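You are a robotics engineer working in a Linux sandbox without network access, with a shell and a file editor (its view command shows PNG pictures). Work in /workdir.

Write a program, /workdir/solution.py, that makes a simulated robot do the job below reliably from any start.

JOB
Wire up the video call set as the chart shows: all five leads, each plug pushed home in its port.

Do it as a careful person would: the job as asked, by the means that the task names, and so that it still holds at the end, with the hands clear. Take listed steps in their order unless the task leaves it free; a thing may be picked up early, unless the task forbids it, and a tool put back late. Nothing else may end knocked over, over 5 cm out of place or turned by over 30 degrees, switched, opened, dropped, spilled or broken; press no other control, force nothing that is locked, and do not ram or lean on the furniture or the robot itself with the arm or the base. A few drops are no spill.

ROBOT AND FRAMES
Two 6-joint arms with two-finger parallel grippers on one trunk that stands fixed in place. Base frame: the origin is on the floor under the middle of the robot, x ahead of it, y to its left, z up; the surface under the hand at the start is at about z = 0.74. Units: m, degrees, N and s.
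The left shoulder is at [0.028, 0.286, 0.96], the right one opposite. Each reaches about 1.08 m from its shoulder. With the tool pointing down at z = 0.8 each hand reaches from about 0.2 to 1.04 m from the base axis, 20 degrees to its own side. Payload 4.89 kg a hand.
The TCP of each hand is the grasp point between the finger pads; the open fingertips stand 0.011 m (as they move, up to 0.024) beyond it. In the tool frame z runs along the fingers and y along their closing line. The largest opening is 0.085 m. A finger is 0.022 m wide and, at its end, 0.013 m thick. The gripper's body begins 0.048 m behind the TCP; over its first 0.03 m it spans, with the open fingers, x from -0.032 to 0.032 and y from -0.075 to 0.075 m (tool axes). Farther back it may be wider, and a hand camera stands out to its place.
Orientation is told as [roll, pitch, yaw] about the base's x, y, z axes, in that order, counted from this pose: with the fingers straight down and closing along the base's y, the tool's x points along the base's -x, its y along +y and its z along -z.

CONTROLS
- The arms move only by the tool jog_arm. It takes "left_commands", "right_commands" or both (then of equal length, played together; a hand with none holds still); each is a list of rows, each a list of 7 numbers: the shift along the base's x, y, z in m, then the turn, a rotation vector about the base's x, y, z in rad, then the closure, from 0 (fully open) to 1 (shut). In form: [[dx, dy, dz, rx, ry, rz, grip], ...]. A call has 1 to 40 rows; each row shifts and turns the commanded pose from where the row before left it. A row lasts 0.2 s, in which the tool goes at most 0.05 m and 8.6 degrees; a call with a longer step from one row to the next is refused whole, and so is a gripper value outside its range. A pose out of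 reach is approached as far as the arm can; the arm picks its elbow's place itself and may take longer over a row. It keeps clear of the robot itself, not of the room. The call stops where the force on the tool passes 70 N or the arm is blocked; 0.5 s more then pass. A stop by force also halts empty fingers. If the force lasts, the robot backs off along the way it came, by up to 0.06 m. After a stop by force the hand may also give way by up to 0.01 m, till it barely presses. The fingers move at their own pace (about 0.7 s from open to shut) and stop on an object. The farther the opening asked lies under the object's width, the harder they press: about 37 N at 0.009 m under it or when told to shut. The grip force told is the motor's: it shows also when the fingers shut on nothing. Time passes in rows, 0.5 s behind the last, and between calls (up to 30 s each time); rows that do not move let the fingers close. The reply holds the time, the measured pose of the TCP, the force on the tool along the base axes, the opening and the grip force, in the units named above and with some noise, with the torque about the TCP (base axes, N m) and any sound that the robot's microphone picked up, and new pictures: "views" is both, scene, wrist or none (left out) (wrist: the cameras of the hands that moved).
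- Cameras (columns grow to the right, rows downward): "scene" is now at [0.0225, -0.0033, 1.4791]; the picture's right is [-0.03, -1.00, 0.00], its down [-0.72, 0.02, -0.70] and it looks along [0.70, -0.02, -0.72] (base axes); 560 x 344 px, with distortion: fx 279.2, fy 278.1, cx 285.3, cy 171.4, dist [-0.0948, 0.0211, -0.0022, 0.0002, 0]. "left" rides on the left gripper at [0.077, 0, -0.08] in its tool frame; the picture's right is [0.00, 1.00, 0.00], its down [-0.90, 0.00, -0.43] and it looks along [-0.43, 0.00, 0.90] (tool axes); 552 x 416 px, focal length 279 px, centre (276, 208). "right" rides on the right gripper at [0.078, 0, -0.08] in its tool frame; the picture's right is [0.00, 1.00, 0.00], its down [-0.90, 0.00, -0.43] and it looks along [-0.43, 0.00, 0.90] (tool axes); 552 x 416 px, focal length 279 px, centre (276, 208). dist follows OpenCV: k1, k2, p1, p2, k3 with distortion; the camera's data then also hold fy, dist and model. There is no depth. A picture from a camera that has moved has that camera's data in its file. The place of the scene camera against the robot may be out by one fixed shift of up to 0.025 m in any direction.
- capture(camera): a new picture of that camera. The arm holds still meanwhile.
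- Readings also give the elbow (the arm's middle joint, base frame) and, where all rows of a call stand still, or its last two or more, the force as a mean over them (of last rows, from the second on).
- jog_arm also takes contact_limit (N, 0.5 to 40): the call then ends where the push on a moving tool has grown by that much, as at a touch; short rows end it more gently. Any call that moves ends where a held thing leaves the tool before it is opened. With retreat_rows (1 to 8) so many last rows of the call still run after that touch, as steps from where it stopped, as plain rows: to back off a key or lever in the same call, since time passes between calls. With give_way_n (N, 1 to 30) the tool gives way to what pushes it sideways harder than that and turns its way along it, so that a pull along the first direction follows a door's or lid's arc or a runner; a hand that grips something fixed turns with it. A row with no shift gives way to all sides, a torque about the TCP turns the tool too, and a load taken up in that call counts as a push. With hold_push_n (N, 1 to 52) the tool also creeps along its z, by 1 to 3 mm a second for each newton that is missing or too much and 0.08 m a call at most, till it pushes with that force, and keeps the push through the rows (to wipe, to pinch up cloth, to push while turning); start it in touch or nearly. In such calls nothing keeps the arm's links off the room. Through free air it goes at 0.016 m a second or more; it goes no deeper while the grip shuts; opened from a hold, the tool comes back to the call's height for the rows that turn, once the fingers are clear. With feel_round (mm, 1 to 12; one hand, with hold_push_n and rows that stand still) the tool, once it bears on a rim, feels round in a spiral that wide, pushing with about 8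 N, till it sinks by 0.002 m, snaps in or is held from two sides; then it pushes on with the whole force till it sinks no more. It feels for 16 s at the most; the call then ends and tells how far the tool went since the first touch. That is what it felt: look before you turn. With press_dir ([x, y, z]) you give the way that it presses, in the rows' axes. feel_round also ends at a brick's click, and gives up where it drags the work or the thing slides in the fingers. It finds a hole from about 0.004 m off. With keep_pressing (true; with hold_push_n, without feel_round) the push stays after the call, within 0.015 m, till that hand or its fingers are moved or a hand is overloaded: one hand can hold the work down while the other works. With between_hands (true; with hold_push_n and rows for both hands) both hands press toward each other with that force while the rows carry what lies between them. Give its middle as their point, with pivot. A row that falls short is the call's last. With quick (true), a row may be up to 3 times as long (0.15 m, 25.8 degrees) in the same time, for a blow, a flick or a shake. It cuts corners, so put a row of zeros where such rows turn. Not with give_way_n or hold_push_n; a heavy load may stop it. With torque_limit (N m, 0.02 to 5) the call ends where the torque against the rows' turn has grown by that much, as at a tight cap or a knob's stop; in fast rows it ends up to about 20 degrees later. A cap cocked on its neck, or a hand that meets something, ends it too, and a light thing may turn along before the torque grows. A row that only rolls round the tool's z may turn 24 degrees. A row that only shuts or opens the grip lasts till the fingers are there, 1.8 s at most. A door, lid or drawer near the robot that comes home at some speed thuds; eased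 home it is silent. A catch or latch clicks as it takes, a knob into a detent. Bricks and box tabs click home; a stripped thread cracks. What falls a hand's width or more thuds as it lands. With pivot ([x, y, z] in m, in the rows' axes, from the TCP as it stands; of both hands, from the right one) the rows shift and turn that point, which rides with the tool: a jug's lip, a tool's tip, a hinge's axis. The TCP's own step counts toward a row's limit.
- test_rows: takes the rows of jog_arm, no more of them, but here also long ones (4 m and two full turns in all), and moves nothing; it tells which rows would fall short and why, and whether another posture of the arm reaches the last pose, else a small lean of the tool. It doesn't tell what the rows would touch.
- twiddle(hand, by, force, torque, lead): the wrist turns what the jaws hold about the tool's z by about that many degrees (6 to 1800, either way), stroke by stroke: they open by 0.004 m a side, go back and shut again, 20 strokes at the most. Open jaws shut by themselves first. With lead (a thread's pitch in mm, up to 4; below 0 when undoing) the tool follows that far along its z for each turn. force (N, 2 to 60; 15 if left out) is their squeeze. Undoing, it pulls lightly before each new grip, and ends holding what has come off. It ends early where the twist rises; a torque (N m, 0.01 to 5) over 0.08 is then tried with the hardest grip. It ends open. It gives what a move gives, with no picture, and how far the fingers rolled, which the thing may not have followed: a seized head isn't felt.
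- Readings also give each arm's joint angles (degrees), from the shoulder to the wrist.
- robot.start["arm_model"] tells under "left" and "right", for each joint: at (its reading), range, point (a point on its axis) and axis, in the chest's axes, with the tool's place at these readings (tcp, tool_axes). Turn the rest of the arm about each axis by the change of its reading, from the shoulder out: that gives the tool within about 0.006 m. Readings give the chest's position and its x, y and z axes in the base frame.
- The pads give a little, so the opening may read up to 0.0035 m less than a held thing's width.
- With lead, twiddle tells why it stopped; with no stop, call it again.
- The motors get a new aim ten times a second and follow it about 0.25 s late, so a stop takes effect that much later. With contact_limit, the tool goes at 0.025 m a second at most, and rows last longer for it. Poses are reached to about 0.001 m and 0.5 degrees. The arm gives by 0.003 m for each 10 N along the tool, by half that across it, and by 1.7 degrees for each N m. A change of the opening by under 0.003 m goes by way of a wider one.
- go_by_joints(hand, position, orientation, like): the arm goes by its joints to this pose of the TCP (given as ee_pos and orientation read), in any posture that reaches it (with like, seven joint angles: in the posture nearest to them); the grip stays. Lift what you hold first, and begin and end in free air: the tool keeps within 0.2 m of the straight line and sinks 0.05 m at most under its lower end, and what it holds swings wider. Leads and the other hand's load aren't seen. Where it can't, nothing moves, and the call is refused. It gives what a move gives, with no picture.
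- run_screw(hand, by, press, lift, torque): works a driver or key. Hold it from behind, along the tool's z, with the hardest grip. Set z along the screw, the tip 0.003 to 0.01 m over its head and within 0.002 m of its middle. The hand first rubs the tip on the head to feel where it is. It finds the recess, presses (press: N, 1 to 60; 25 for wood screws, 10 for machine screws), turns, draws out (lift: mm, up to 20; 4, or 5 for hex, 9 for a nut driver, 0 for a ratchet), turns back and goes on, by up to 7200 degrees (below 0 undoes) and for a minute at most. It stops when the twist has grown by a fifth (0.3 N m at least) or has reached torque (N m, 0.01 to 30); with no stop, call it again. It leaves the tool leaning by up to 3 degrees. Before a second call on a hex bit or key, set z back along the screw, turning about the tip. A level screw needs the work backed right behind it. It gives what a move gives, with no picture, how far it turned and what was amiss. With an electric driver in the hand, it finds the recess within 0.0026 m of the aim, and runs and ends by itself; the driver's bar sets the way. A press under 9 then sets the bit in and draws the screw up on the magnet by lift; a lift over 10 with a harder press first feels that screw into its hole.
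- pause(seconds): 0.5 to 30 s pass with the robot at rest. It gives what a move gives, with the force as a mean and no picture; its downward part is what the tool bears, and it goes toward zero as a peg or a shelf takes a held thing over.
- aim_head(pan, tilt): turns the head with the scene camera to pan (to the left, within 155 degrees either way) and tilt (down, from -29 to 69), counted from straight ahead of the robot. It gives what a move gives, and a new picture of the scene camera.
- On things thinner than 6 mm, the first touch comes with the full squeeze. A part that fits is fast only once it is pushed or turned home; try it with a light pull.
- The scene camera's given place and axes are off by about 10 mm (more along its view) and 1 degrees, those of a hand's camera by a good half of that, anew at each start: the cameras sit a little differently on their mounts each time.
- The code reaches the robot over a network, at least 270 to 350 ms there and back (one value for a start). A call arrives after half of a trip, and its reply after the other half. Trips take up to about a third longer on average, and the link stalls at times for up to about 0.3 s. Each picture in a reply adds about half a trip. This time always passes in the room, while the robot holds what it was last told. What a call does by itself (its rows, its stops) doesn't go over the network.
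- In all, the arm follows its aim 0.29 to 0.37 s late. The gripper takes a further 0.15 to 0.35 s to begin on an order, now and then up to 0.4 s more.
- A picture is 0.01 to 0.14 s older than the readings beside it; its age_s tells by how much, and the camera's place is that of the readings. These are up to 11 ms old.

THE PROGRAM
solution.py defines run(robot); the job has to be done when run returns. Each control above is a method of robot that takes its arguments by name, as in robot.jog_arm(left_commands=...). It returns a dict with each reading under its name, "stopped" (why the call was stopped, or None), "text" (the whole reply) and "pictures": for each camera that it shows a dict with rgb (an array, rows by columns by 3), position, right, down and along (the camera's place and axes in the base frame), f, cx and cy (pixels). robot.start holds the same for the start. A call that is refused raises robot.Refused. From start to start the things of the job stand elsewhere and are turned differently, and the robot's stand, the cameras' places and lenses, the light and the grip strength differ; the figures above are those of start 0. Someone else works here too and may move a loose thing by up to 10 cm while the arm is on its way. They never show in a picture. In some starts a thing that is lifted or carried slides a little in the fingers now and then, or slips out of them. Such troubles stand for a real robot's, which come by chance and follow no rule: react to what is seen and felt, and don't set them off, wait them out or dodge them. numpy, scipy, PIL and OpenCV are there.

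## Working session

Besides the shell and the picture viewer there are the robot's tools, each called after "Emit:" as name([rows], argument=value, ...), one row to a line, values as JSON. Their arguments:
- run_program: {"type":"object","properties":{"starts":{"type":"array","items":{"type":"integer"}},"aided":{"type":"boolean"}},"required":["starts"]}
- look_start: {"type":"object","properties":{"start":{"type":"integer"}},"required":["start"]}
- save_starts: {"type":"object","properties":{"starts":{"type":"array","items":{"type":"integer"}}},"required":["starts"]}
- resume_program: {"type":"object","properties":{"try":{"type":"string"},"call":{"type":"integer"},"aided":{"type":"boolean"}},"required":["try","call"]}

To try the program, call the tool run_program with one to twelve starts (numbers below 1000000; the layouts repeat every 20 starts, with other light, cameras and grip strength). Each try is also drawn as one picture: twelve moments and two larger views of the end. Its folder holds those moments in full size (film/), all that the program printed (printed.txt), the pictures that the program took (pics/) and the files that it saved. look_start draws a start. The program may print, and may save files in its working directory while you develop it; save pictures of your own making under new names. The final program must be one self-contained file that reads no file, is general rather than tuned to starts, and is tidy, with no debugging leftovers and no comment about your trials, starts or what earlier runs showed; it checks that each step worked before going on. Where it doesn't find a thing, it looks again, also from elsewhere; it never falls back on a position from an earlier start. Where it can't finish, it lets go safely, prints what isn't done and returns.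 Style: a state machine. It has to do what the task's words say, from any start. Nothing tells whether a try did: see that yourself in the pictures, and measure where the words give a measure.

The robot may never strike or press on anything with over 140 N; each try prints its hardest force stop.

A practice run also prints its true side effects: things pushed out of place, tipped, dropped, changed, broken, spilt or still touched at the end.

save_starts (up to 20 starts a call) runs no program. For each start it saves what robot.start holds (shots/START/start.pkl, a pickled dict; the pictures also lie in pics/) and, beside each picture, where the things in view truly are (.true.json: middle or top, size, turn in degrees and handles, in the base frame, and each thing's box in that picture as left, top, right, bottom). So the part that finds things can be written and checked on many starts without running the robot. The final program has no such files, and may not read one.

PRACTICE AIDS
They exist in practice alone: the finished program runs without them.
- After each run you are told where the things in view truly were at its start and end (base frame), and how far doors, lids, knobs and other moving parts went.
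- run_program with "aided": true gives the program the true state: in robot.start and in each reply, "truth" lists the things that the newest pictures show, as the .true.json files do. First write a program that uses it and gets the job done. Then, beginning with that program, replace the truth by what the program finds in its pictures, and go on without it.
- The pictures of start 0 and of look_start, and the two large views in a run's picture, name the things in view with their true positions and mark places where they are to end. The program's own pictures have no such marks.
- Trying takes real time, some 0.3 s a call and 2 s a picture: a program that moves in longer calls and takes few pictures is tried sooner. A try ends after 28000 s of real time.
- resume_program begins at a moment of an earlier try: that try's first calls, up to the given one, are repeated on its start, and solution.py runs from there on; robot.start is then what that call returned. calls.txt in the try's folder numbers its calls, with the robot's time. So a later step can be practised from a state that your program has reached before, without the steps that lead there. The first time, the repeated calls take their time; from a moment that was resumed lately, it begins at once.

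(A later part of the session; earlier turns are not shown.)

View /workdir/v/a.png

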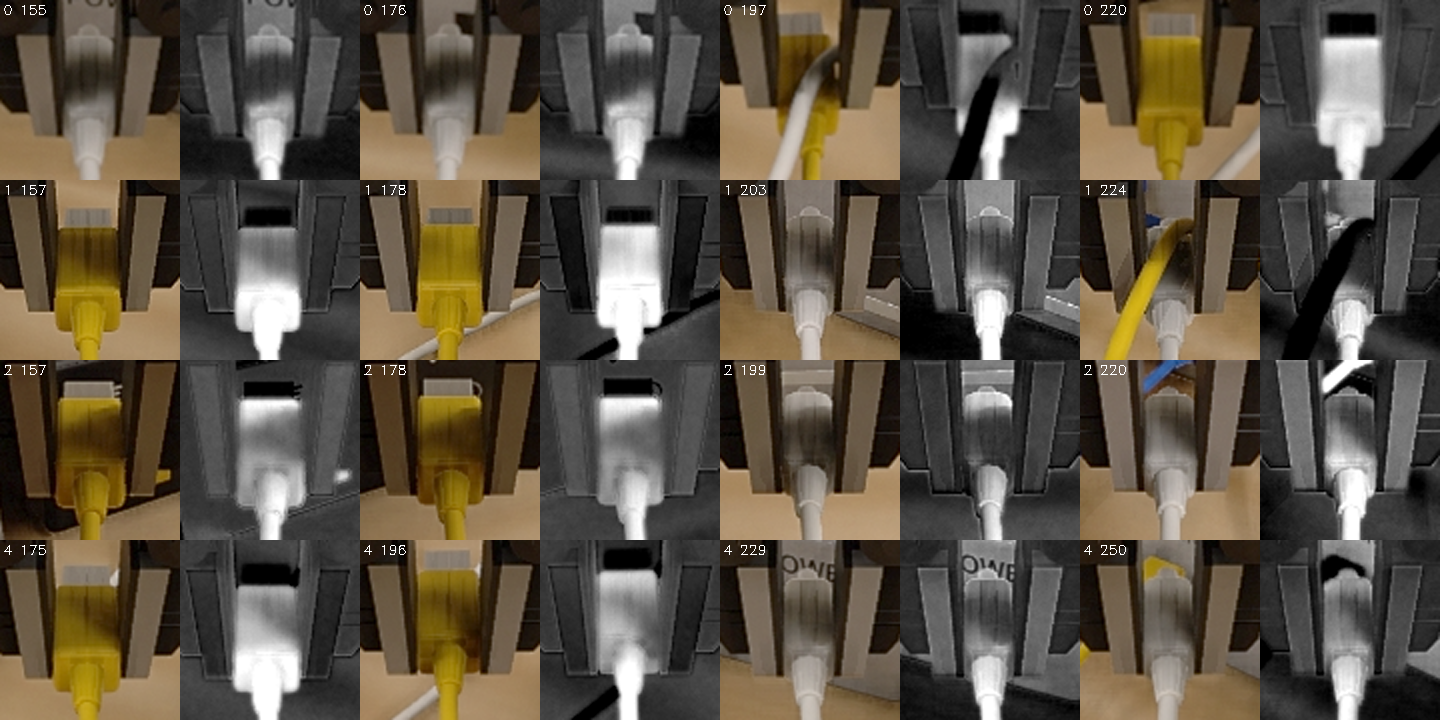

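```bash
cd /workdir && ls -la . src runs && cat build.sh && cat src/a_head.py src/b_view.py
```

```text
.:
total 184
drwxr-xr-x  9 agent agent  4096 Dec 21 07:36 .
drwxr-xr-x 22 root  root   4096 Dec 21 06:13 ..
-rw-r--r--  1 agent agent  2146 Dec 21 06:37 base.py
-rwxr-xr-x  1 agent agent    78 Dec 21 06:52 build.sh
-rw-r--r--  1 agent agent  2175 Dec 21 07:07 dbg.py
-rw-r--r--  1 agent agent   930 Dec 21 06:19 geo.py
-rw-r--r--  1 agent agent 34096 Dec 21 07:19 lib.py
-rw-r--r--  1 agent agent   861 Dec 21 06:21 mont.py
drwxr-xr-x  3 agent agent  4096 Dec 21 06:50 old
drwxr-xr-x  2 agent agent  4096 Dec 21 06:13 pics
-rw-r--r--  1 agent agent   530 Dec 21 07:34 rl.py
drwxr-xr-x 35 agent agent  4096 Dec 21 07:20 runs
-rw-r--r--  1 agent agent   934 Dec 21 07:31 shot.py
drwxr-xr-x 22 agent agent  4096 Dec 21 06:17 shots
-rw-r--r--  1 agent agent 36271 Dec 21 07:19 solution.py
drwxr-xr-x  2 agent agent  4096 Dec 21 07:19 src
drwxr-xr-x  3 agent agent  4096 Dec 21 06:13 start0
-rw-r--r--  1 agent agent   608 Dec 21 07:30 sum0.py
-rw-r--r--  1 agent agent   845 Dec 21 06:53 t_cal.py
-rw-r--r--  1 agent agent   423 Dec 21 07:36 t_held.py
-rw-r--r--  1 agent agent  1193 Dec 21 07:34 t_held0.py
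-rw-r--r--  1 agent agent  2448 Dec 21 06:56 t_j.py
-rw-r--r--  1 agent agent   326 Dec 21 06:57 t_k.py
-rw-r--r--  1 agent agent  2013 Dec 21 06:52 t_pad.py
-rw-r--r--  1 agent agent  2298 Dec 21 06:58 t_plug.py
-rw-r--r--  1 agent agent  1401 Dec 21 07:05 t_shape.py
-rw-r--r--  1 agent agent   603 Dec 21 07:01 t_v.py
-rw-r--r--  1 agent agent   223 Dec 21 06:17 up.py
drwxr-xr-x  2 agent agent  4096 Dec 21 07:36 v
-rw-r--r--  1 agent agent  1061 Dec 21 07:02 vis.py

runs:
total 140
drwxr-xr-x 35 agent agent 4096 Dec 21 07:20 .
drwxr-xr-x  9 agent agent 4096 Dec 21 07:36 ..
drwxr-xr-x  4 agent agent 4096 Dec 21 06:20 002_start0
drwxr-xr-x  4 agent agent 4096 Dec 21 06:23 003_start0
drwxr-xr-x  4 agent agent 4096 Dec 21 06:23 003_start11
drwxr-xr-x  4 agent agent 4096 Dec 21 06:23 003_start12
drwxr-xr-x  4 agent agent 4096 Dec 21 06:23 003_start16
drwxr-xr-x  4 agent agent 4096 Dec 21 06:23 003_start17
drwxr-xr-x  4 agent agent 4096 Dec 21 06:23 003_start18
drwxr-xr-x  4 agent agent 4096 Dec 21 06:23 003_start2
drwxr-xr-x  4 agent agent 4096 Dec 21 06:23 003_start3
drwxr-xr-x  4 agent agent 4096 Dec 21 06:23 003_start6
drwxr-xr-x  4 agent agent 4096 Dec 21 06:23 003_start8
drwxr-xr-x  4 agent agent 4096 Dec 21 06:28 004_start0
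drwxr-xr-x  4 agent agent 4096 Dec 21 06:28 004_start11
drwxr-xr-x  4 agent agent 4096 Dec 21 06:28 004_start8
drwxr-xr-x  4 agent agent 4096 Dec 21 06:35 005_start0
drwxr-xr-x  4 agent agent 4096 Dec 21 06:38 006_start0
drwxr-xr-x  4 agent agent 4096 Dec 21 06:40 007_start0
drwxr-xr-x  4 agent agent 4096 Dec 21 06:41 008_start0
drwxr-xr-x  4 agent agent 4096 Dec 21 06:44 009_start0
drwxr-xr-x  4 agent agent 4096 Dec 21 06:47 010_start0
drwxr-xr-x  4 agent agent 4096 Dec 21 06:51 011_start1
drwxr-xr-x  4 agent agent 4096 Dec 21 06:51 011_start10
drwxr-xr-x  4 agent agent 4096 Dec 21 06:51 011_start13
drwxr-xr-x  4 agent agent 4096 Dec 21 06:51 011_start15
drwxr-xr-x  4 agent agent 4096 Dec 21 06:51 011_start2
drwxr-xr-x  4 agent agent 4096 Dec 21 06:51 011_start4
drwxr-xr-x  4 agent agent 4096 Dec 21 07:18 012_start0
drwxr-xr-x  4 agent agent 4096 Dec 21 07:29 013_start1
drwxr-xr-x  4 agent agent 4096 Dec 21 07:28 013_start2
drwxr-xr-x  4 agent agent 4096 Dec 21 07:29 013_start3
drwxr-xr-x  4 agent agent 4096 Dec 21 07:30 013_start4
drwxr-xr-x  4 agent agent 4096 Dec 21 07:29 013_start5
drwxr-xr-x  4 agent agent 4096 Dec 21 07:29 013_start6

src:
total 52
drwxr-xr-x 2 agent agent 4096 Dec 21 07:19 .
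drwxr-xr-x 9 agent agent 4096 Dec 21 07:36 ..
-rw-r--r-- 1 agent agent 2480 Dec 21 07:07 a_head.py
-rw-r--r-- 1 agent agent 6139 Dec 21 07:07 b_view.py
-rw-r--r-- 1 agent agent 8713 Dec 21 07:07 c_row.py
-rw-r--r-- 1 agent agent 7810 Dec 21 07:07 d_plug.py
-rw-r--r-- 1 agent agent 2789 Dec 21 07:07 e_hand.py
-rw-r--r-- 1 agent agent 6165 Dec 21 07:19 f_job.py
#!/bin/sh
cd /workdir; cat src/*.py > lib.py; cat lib.py dbg.py > solution.py
"""Wires up the video call set: five leads, ten plugs, each pushed home in the port of its colour."""
from collections import namedtuple

import cv2
import numpy as np
from scipy import ndimage
from scipy.optimize import least_squares
from scipy.spatial.transform import Rotation

MM = 0.001
AHEAD, LEFT, UP = np.eye(3)
TOOL_DOWN = np.diag([-1.0, 1.0, -1.0])
TABLE_Z = 0.74
WOOD = np.array([137.0, 107.0, 72.0], np.float32)

# The chart's ports from left to right: colour, and nominal place along the row of boxes.
PORTS = [("green", 0.326), ("red", 0.244), ("green", 0.160), ("red", 0.100), ("blue", 0.040),
         ("blue", -0.040), ("yellow", -0.100), ("white", -0.160), ("yellow", -0.240), ("white", -0.300)]
PORT_HEIGHT = 0.030
RIM_WIDTH = 0.0011
STRIP_HEIGHT = 0.0134
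STRIP_SIZE = (0.028, 0.006)

# Each lead's plug: its body (length, width, height), the radius of its edges, the length of its metal tip,
# the port's hole, whether that is round, and the mix of colour channels in which the plug stands out.
Kind = namedtuple("Kind", "body radius tip hole is_round mix")
KINDS = {"red": Kind((0.030, 0.020, 0.0105), 0.0017, 0.009, (0.0145, 0.0050), False, (1.0, -1.0, 0.0)),
         "green": Kind((0.028, 0.011, 0.011), 0.0029, 0.014, (0.0040, 0.0040), True, (-1.0, 1.0, 0.0)),
         "blue": Kind((0.028, 0.017, 0.0095), 0.0016, 0.009, (0.0125, 0.0050), False, (-1.0, 0.0, 1.0)),
         "yellow": Kind((0.026, 0.015, 0.013), 0.0018, 0.013, (0.0122, 0.0085), False, (0.5, 0.5, -1.0)),
         "white": Kind((0.028, 0.012, 0.012), 0.0026, 0.010, (0.0060, 0.0060), True, (-0.7, 0.0, 1.0))}
SLEEVE_LENGTH = 0.010

FULL_OPENING = 0.085
PAD_HALF_WIDTH = 0.011
PAD_LENGTH = 0.0372
PAD_EDGE_OFFSET = 0.0042
PAD_EDGE_WIDTH = 0.0064


def turn(axis, degrees):
    return Rotation.from_euler(axis, degrees, degrees=True).as_matrix()


def rotation(vector):
    return cv2.Rodrigues(np.array(vector, float))[0]


def rotation_vector(matrix):
    return Rotation.from_matrix(matrix).as_rotvec()


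def tool_axes(yaw, tilt, roll=0.0):
    """Tool orientation with the fingers leaning forward by tilt, heading along yaw."""
    return turn("z", yaw) @ turn("x", roll) @ turn("y", -tilt) @ TOOL_DOWN


def fingertip(opening):
    """How far the fingertips stand beyond the TCP; they swing on links as the gripper shuts."""
    return np.sqrt(0.0575 ** 2 - (opening / 2 - 0.0057) ** 2) - 0.0333


def ramp(value, low, high):
    return np.clip((value - low) / (high - low), 0.0, 1.0)


# ---------------------------------------------------------------- pictures

class Camera:
    """A hand camera: its mount in the tool frame and the colour balance that makes the table's wood neutral."""

    def __init__(self, picture, position, axes):
        self.position = (np.array(picture["position"], float) - position) @ axes
        told = np.array([picture["right"], picture["down"], picture["along"]], float).T
        self.axes = Rotation.from_matrix(axes.T @ told).as_matrix()
        self.focal = float(picture["f"])
        self.centre = np.array([picture["cx"], picture["cy"]], float) - 0.5
        self.error = np.zeros(6)
        self.gain = np.ones(3, np.float32)

    def mount(self, error=None):
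        error = self.error if error is None else error
        return self.position + self.axes @ error[:3], self.axes @ rotation(error[3:])

    def balance(self, rgb):
        hue, saturation, value = cv2.split(cv2.cvtColor(np.ascontiguousarray(rgb), cv2.COLOR_RGB2HSV))
        wood = (hue > 7) & (hue < 24) & (saturation > 75) & (saturation < 170) & (value > 60)
        if wood.mean() >= 0.05:
            self.gain = WOOD / np.median(rgb[wood], axis=0).astype(np.float32)
        return rgb.astype(np.float32) * self.gain


class View:
    """One picture of a hand camera, with the tool's pose and the opening at that moment."""

    def __init__(self, camera, rgb, position, axes, opening):
        self.camera = camera
        self.rgb = camera.balance(rgb)
        self.position, self.axes, self.opening = position, axes, opening
        self.maps = {}

    def pose(self, error=None):
        position, axes = self.camera.mount(error)
        return self.position + self.axes @ position, self.axes @ axes

    def project(self, points, error=None):
        position, axes = self.pose(error)
        local = (points - position) @ axes
        return local[..., :2] / np.maximum(local[..., 2:], 1e-3) * self.camera.focal + self.camera.centre

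    def inside(self, pixels, margin=2):
        height, width = self.rgb.shape[:2]
        return ((pixels[..., 0] > margin) & (pixels[..., 0] < width - 1 - margin)
                & (pixels[..., 1] > margin) & (pixels[..., 1] < height - 1 - margin))

    def sample(self, image, points):
        """The image's values at a grid of points of the room."""
        return pick(image, self.project(points))

    def colour(self, name):
        """How much each pixel looks like that lead's colour, from 0 to 1."""
        if name not in self.maps:
            r, g, b = cv2.split(cv2.GaussianBlur(self.rgb, (0, 0), 0.6))
            if name == "red":
                score = ramp((r - np.maximum(g, b)) / (r + 15), 0.33, 0.52)
            elif name == "green":
                score = ramp((g - np.maximum(r, b)) / (g + 15), 0.06, 0.28)
            elif name == "blue":
                score = ramp((b - r) / (b + 15), 0.15, 0.45) * ramp((b - g) / (b + 15), 0.05, 0.2)
            elif name == "yellow":
                score = ramp((g - b) / (g + 15), 0.42, 0.66) * ramp(g / (r + 1), 0.6, 0.7) * ramp(r / (g + 1), 0.9, 1.05)
            else:
                score = ramp(b / (r + 1), 0.64, 0.78) * ramp(b, 65, 95) * ramp(r / (b + 1), 0.8, 0.95)
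            self.maps[name] = score.astype(np.float32)
        return self.maps[name]

    def contrast(self, name):
        """A mix of the channels that is high on that lead and near zero on wood, lit or shaded."""
        return (self.rgb / WOOD) @ np.float32(KINDS[name].mix)

    def wood_around(self, point):
        """The share of bare wood on a ring round a point of the table."""
        angles = np.linspace(0, 2 * np.pi, 24, endpoint=False)
        pixels = self.project(point + 0.024 * np.c_[np.cos(angles), np.sin(angles), 0 * angles])
        r, g, b = (pick(self.rgb, pixels) / WOOD).T
        wood = (g > 0.3) & (abs(r - g) < 0.2 * g) & (abs(b - g) < 0.3 * g)
        return wood.sum() / max(np.sum(~self.hidden(pixels)), 8)

    def hidden(self, pixels):
        """Which of the pixels lie outside the picture or on the hand's own fingers."""
        if "fingers" not in self.maps:
            mask = np.zeros(self.rgb.shape[:2], np.float32)
            half, tip = self.opening / 2, fingertip(self.opening)
            for side in (1, -1):
                for y, z in (((half, half + 0.009), (tip - 0.04, tip + MM)), ((half, half + 0.016), (tip - 0.04, tip - 0.007)),
                             ((half - 0.012 * ramp(half, 0.015, 0.04), half + 0.034), (tip - 0.075, tip - 0.036))):
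                    corners = np.array([(x, side * b, c) for x in (-0.012, 0.012) for b in y for c in z])
                    outline = self.project(self.position + corners @ self.axes.T)
                    cv2.fillConvexPoly(mask, cv2.convexHull(np.int32(np.round(outline))), 1.0)
            self.maps["fingers"] = mask
        return ~self.inside(pixels) | (pick(self.maps["fingers"], pixels) > 0.0)


def pick(image, pixels):
    """The image's values at a list or a grid of pixels."""
    grid = np.clip(pixels, -100, 2000).astype(np.float32).reshape(-1, *pixels.shape[-2:])
    return cv2.remap(image, grid, None, cv2.INTER_LINEAR).reshape(pixels.shape[:-1] + image.shape[2:])


def plane_grid(half_u, half_v, step):
    return np.meshgrid(*(np.arange(-round(half / step), round(half / step) + 1) * step for half in (half_u, half_v)))


def soft_shape(u, v, size, blur, is_round=False):
    """A blurred rectangle or disc."""
    if is_round:
        return ramp(size[0] / 2 - np.hypot(u, v), -blur, blur)
    return ramp(size[0] / 2 - abs(u), -blur, blur) * ramp(size[1] / 2 - abs(v), -blur, blur)


def peak(score, needed):
    """Offset (columns, rows) of the highest score from the middle, to a fraction of a cell; None if it is unclear."""
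    i, j = np.unravel_index(np.argmax(score), score.shape)
    if score[i, j] < needed or not (0 < i < score.shape[0] - 1 and 0 < j < score.shape[1] - 1):
        return None
    shift = [0.5 * (a - c) / min(a - 2 * b + c, -1e-9) for a, b, c in (score[i, j - 1:j + 2], score[i - 1:i + 2, j])]
    return np.array([j, i]) + shift - (np.array(score.shape[::-1]) - 1) / 2
```

```bash
cd /workdir && cat src/c_row.py src/d_plug.py
```

```text
# ---------------------------------------------------------------- the row of boxes

class Row:
    """The boxes' front plane and the ports in it. Its frame: x into the boxes, y to the left, z up from the table."""

    def __init__(self, x, y, yaw):
        self.values = np.r_[x, y, TABLE_Z, yaw, np.zeros(len(PORTS))]

    @property
    def table(self):
        return self.values[2]

    @property
    def yaw(self):
        return self.values[3]

    @property
    def axes(self):
        return rotation(UP * np.radians(self.yaw))

    def to_base(self, points):
        return np.asarray(points, float) @ self.axes.T + self.values[:3]

    def from_base(self, points):
        return (np.asarray(points, float) - self.values[:3]) @ self.axes

    def places(self):
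        return np.array([place for _, place in PORTS]) + self.values[4:]

    def port(self, index, height=PORT_HEIGHT):
        return self.to_base([0.0, self.places()[index], height])


def find_row(views):
    """Finds the line of coloured strips that matches the chart; returns the row and the number of strips seen."""
    step = 3 * MM
    xs, ys = np.arange(0.35, 1.15, step), np.arange(-0.8, 0.8, step)
    x, y = np.meshgrid(xs, ys, indexing="ij")
    grid = np.stack([x, y, np.full_like(x, TABLE_Z + STRIP_HEIGHT)], -1)
    maps = {}
    for name in ("green", "red", "blue", "yellow"):
        seen = [cv2.blur(view.sample(view.colour(name), grid), (7, 1)) for view in views]
        peaks = ndimage.maximum_filter(np.minimum(np.max(seen, axis=0) * 2, 1.0), (7, 5))
        maps[name] = cv2.GaussianBlur(peaks, (0, 0), 1.5)
    best = (None, -1.0)
    for yaw in np.arange(-24, 25, 1.5):
        total = 0
        for name, place in PORTS:
            if name in maps:
                shift = turn("z", yaw) @ LEFT * place / step
                total = total + cv2.warpAffine(maps[name], np.float32([[1, 0, -shift[1]], [0, 1, -shift[0]]]), x.shape[::-1])
        i, j = np.unravel_index(np.argmax(total), total.shape)
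        if total[i, j] > best[1]:
            best = (Row(xs[i], ys[j], yaw), float(total[i, j]))
    return best


def find_mark(view, row, index, is_hole, reach):
    """The pixel of a port's hole or of its coloured strip, sought within reach of where it is expected."""
    name = PORTS[index][0]
    size = np.array(KINDS[name].hole if is_hole else STRIP_SIZE)
    middle = row.port(index, PORT_HEIGHT if is_hole else STRIP_HEIGHT)
    plane = row.axes.T[1:]
    rough = reach > 5 * MM
    step = (0.8 if rough else 0.3) * MM
    half = size / 2 + 2.6 * MM
    u, v = plane_grid(*half, step)
    if not view.inside(view.project(middle + np.array([half, -half, half * [1, -1], half * [-1, 1]]) @ plane)).all():
        return None
    blur = np.linalg.norm(middle - view.pose()[0]) / view.camera.focal
    is_round = is_hole and KINDS[name].is_round
    shapes = [soft_shape(u, v, size, blur, is_round)]
    grid = middle + np.stack(plane_grid(*(half + reach), step), -1) @ plane
    if rough:
        misfit = cv2.matchTemplate(view.sample(view.colour(name), grid), shapes[0].astype(np.float32), cv2.TM_SQDIFF)
        offset = peak(1 - misfit / shapes[0].sum(), 0.3)
    else:
        if is_hole:
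            shapes.append(soft_shape(u, v, size + 2 * RIM_WIDTH, blur, is_round))
        basis = np.linalg.qr(np.stack([np.ones_like(u), u, v] + shapes, -1).reshape(u.size, -1))[0]
        basis = basis.T.reshape(-1, *u.shape).astype(np.float32)
        explained, spread = 0, 6.0 * u.size
        for image in cv2.split(view.sample(view.rgb, grid)):
            image = image - image.mean()
            parts = [cv2.matchTemplate(image, part, cv2.TM_CCORR) ** 2 for part in basis]
            explained = explained + sum(parts[3:])
            spread = spread + cv2.matchTemplate(image * image, np.ones(u.shape, np.float32), cv2.TM_CCORR) - sum(parts[:3])
        offset = peak(explained / spread, 0.62 if is_hole else 0.8)
    return None if offset is None else view.project(middle + offset * step @ plane)


def pad_match(view, side, reach, step):
    """A corner of a finger pad's grey edge, and how well that edge fits the picture at shifts of up to reach."""
    length = 0.020
    corner = view.position + view.axes @ [PAD_HALF_WIDTH, side * (view.opening / 2 + PAD_EDGE_OFFSET),
                                          fingertip(view.opening) - PAD_LENGTH]
    half = np.array([PAD_EDGE_WIDTH / 2 + 2 * MM, length / 2])
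    u, v = plane_grid(*half, step)
    shape = soft_shape(u, v - 3 * MM, (PAD_EDGE_WIDTH, length), 2 * step).astype(np.float32)
    grid = np.stack(plane_grid(*(half + reach), step), -1) + [0.0, length / 2 - 3 * MM]
    image = view.sample(view.rgb.min(axis=2), corner + grid @ view.axes.T[1:])
    return corner, cv2.matchTemplate(image, shape, cv2.TM_CCOEFF_NORMED)


def place_camera(view):
    """Sets the camera's place on its mount so that both open finger pads are where the picture shows them."""
    camera, step, best = view.camera, 0.6 * MM, (0.0, None)
    for depth in np.arange(-0.045, 0.045, 1.5 * MM):
        camera.error = np.r_[0.0, 0.0, depth, np.zeros(3)]
        score = sum(pad_match(view, side, 0.024, step)[1] for side in (1, -1)) / 2
        offset = peak(score, 0.6)
        if offset is not None and score.max() > best[0]:
            best = (score.max(), camera.error - np.r_[np.r_[0.0, offset * step] @ camera.axes, np.zeros(3)])
    camera.error = np.zeros(6) if best[1] is None else best[1]
    return best[0]


def find_pad(view, side):
    """The place of a finger pad's corner and the pixel where it is seen, or None."""
    step = 0.2 * MM
    corner, score = pad_match(view, side, 3 * MM, step)
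    offset = peak(score, 0.75)
    return None if offset is None else (corner, view.project(corner + offset * step @ view.axes.T[1:]))


def sight_marks(row, view, reach):
    """The ports' holes and strips that the view shows: their indices, heights and pixels."""
    rough = reach > 5 * MM
    marks = [(index, PORT_HEIGHT if is_hole else STRIP_HEIGHT, find_mark(view, row, index, is_hole, reach))
             for index, (name, _) in enumerate(PORTS) for is_hole in (False, True)
             if not (rough and (is_hole or name == "white"))]
    marks = [mark for mark in marks if mark[2] is not None]
    return tuple(map(np.array, zip(*marks)))


def adjust(row, views, reach):
    """Fits the row and the cameras' mounts to the ports and finger pads in the views; returns the marks' misses."""
    cameras = list(dict.fromkeys(view.camera for view in views))
    marks = [(view, sight_marks(row, view, reach)) for view in views]
    pads = [(view, find_pad(view, side)) for view in views for side in (1, -1)]
    count = len(row.values)
    prior = np.r_[row.values[:2], TABLE_Z, row.yaw, np.zeros(len(PORTS) + 6 * len(cameras))]
    spread = np.r_[0.05, 0.05, 2 * MM, 5.0, np.full(len(PORTS), 0.4 * MM),
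                   np.tile([10 * MM] * 3 + [0.012] * 3, len(cameras))]
    noise = 1.5 if reach > 5 * MM else 0.5

    def misses(values):
        row.values = values[:count]
        errors = dict(zip(cameras, values[count:].reshape(-1, 6)))
        places = row.places()
        of_marks = [view.project(row.to_base(np.c_[0.0 * seen[0], places[seen[0]], seen[1]]), errors[view.camera]) - seen[2]
                    for view, seen in marks if seen]
        of_pads = [view.project(seen[0], errors[view.camera]) - seen[1] for view, seen in pads if seen]
        return np.vstack([np.zeros((0, 2))] + of_marks), np.reshape(of_pads, (-1, 2))

    def residuals(values):
        of_marks, of_pads = misses(values)
        return np.r_[of_marks.ravel() / noise, of_pads.ravel() / 0.5, (values - prior) / spread]

    values = np.r_[row.values, np.concatenate([camera.error for camera in cameras])]
    values = least_squares(residuals, values, x_scale=spread, loss="soft_l1", f_scale=1.5, max_nfev=30).x
    for camera, error in zip(cameras, values[count:].reshape(-1, 6)):
        camera.error = error
    return misses(values)


def register(row, view):
    """Corrects the tool pose of a view by the ports that it shows; returns how many marks it found."""
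    seen = sight_marks(row, view, 3 * MM)
    if not seen:
        return 0
    points = row.to_base(np.c_[0.0 * seen[0], row.places()[seen[0]], seen[1]])
    position, axes = view.position, view.axes
    spread = np.array([0.7 * MM] * 3 + [0.002] * 3)

    def residuals(change):
        view.position, view.axes = position + change[:3], rotation(change[3:]) @ axes
        return np.r_[(view.project(points) - seen[2]).ravel() / 0.4, change / spread]

    residuals(least_squares(residuals, np.zeros(6), x_scale=spread, loss="soft_l1", f_scale=1.5).x)
    return len(points)


# ---------------------------------------------------------------- plugs

CORNERS = np.array(np.meshgrid(*[(-1.0, 1.0)] * 3)).reshape(3, -1).T


class Plug:
    """A plug's body: its middle and its axes (x toward the metal tip, z across its flat side)."""

    def __init__(self, name, position, axes, quality=0.0):
        self.name, self.position, self.axes, self.quality = name, np.array(position, float), axes, quality
        self.kind = KINDS[name]
        self.size = np.array(self.kind.body)

    @property
    def yaw(self):
        return np.degrees(np.arctan2(self.axes[1, 0], self.axes[0, 0]))

    @property
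    def pitch(self):
        return np.degrees(np.arcsin(self.axes[2, 0]))

    @property
    def roll(self):
        return np.degrees(np.arctan2(self.axes[2, 1], self.axes[2, 2]))

    def points(self, local):
        return self.position + np.asarray(local, float) @ self.axes.T

    def moved(self, change):
        """The plug shifted along, and turned about, its own axes."""
        return Plug(self.name, self.points(change[:3]), self.axes @ rotation(change[3:]), self.quality)

    def circles(self, view, local):
        """The picture's circles (centres, radii) of balls that round off the body at these places of its core."""
        points = self.points(local * (self.size / 2 - self.kind.radius))
        position, axes = view.pose()
        return view.project(points), self.kind.radius * view.camera.focal / np.maximum((points - position) @ axes[:, 2], 0.01)

    def outline(self, view):
        """The body's outline, but for where the cable leaves it: places of the core, pixels and outward normals."""
        centres = self.circles(view, CORNERS)[0]
        ring = cv2.convexHull(centres.astype(np.float32), returnPoints=False).ravel()
        local, normals = [], []
        for a, b in zip(ring, np.roll(ring, -1)):
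            side = centres[b] - centres[a]
            count = int(np.clip(np.linalg.norm(side) / 2.0, 1, 25))
            local.extend(CORNERS[a] + np.outer((np.arange(count) + 0.5) / count, CORNERS[b] - CORNERS[a]))
            normals.extend([np.array([side[1], -side[0]]) / max(np.linalg.norm(side), 1e-6)] * count)
        local, normals = np.array(local), np.array(normals)
        centres, radii = self.circles(view, local)
        pixels = centres + normals * radii[:, None]
        sleeve = view.project(self.points(np.outer(-self.size[0] / 2 - np.linspace(0, 2 * SLEEVE_LENGTH, 12), AHEAD)))
        gap = np.linalg.norm((pixels + normals)[:, None] - sleeve, axis=2).min(axis=1)
        free = gap > radii * 3.5 * MM / self.kind.radius + 1.0
        return local[free], pixels[free], normals[free]

    def covers(self, view, pixels, margin=1.0):
        """Which of the pixels show the body."""
        centres, radii = self.circles(view, CORNERS)
        hull = cv2.convexHull(centres.astype(np.float32))
        depths = [cv2.pointPolygonTest(hull, pixel.tolist(), True) for pixel in np.reshape(pixels, (-1, 2))]
        return np.reshape(depths, np.shape(pixels)[:-1]) > -radii.mean() - margin

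    def likeness(self, view):
        """How well the lead's colour fills the body and the cable behind it, and nothing around them."""
        inner = np.array(np.meshgrid(np.linspace(-0.4, 0.4, 5), (-0.3, 0.0, 0.3), (-0.3, 0.3))).reshape(3, -1).T * self.size
        cable = np.outer(-self.size[0] / 2 - np.linspace(0.008, 0.024, 5), AHEAD)
        _, pixels, normals = self.outline(view)
        margin = 3 * MM * view.camera.focal / np.linalg.norm(self.position - view.pose()[0])
        colour = view.colour(self.name)
        around = pick(colour, pixels + normals * margin).mean() if len(pixels) else 1.0
        return view.sample(colour, self.points(inner)).mean() + 0.5 * view.sample(colour, self.points(cable)).mean() - around


def find_edges(plug, view, reach, in_hand):
    """Where the picture shows the body's outline, in the form of Plug.outline, and the number of places looked at."""
    local, pixels, normals = plug.outline(view)
    if len(pixels):
        seen = view.inside(pixels) if in_hand else ~view.hidden(pixels + 2 * normals)
        local, pixels, normals = local[seen], pixels[seen], normals[seen]
    if not len(pixels):
        return local, pixels, normals, 0
    steps = np.arange(-reach - 2.5, reach + 2.51, 0.25)
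    lines = pixels[:, None] + normals[:, None] * steps[:, None]
    fall = -ndimage.gaussian_filter1d(pick(view.contrast(plug.name), lines), 3.0, order=1, mode="nearest")[:, 8:-8]
    colour = pick(view.colour(plug.name), lines)
    crossing = colour[:, :-16] - colour[:, 16:] > 0.3
    rows, best = np.arange(len(pixels)), np.clip(np.argmax(fall * crossing, axis=1), 1, fall.shape[1] - 2)
    a, b, c = (fall[rows, best + k] for k in (-1, 0, 1))
    found = crossing[rows, best] & (b >= np.maximum(a, c)) & (b > 0.004)
    offset = steps[best + 8] + 0.3 + 0.125 * (a - c) / np.minimum(a - 2 * b + c, -1e-9)
    return local[found], (pixels + normals * offset[:, None])[found], normals[found], len(pixels)


def edge_misses(plug, view, local, pixels, normals):
    centres, radii = plug.circles(view, local)
    return ((centres - pixels) * normals).sum(axis=1) + radii


def fit_plug(guess, views, spread, reaches=(6, 3, 2), in_hand=False):
    """Moves the plug, as far as spread allows along and about its axes, till its outline fits the views."""
    change, spread, quality = np.zeros(6), np.array(spread, float), 0.0
    for reach in reaches:
        edges = [(view, *find_edges(guess.moved(change), view, reach, in_hand)) for view in views]
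        count = sum(len(edge[1]) for edge in edges)
        if count < 8:
            return Plug(guess.name, guess.position, guess.axes)

        def residuals(values):
            plug = guess.moved(values)
            return np.concatenate([edge_misses(plug, *edge[:4]) for edge in edges] + [values / spread])

        result = least_squares(residuals, change, x_scale=spread, loss="soft_l1", f_scale=0.2 * reach, max_nfev=15)
        change = result.x
        quality = np.sum(abs(result.fun[:count]) < 1.0) / max(sum(edge[4] for edge in edges), 16)
    plug = guess.moved(change)
    plug.quality = quality
    return plug


ON_TABLE = (0.02, 0.02, 0.001, 0.1, 0.05, 0.5)


def find_plugs(view, name, row, seated=()):
    """The plugs of that colour that lie on the table before the boxes, the clearest first."""
    step, height = 1.5 * MM, KINDS[name].body[2] / 2
    x, y = np.meshgrid(np.arange(-0.42, 0.0, step), np.arange(-0.50, 0.46, step))
    grid = row.to_base(np.stack([x, y, np.full_like(x, height)], -1))
    colour = view.sample(view.colour(name), grid)
    cover, wide = (cv2.GaussianBlur(colour, (0, 0), width / step) for width in (4.5 * MM, 16 * MM))
    blobs = np.argwhere((cover > 0.45) & (wide < 0.55) & (cover == ndimage.maximum_filter(cover, 11)))
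    plugs = []
    for i, j in sorted(blobs, key=lambda blob: wide[tuple(blob)] - cover[tuple(blob)])[:8]:
        pixel = view.project(grid[i, j])
        if any(plug.covers(view, pixel) for plug in seated) or view.wood_around(grid[i, j]) < 0.25:
            continue
        guesses = [Plug(name, grid[i, j] + turn("z", yaw) @ AHEAD * ahead, turn("z", yaw))
                   for yaw in range(0, 360, 15) for ahead in (0.0, 0.005)]
        plug = fit_plug(max(guesses, key=lambda guess: guess.likeness(view)), [view], ON_TABLE)
        if plug.quality > 0.5 and plug.likeness(view) > 0.8:
            plugs.append(plug)
    return distinct(plugs)


def distinct(plugs):
    """The plugs without those that were found twice, the clearest first."""
    kept = []
    for plug in sorted(plugs, key=lambda plug: -plug.quality):
        if all(np.linalg.norm(plug.position - other.position) > 0.012 for other in kept):
            kept.append(plug)
    return kept
```

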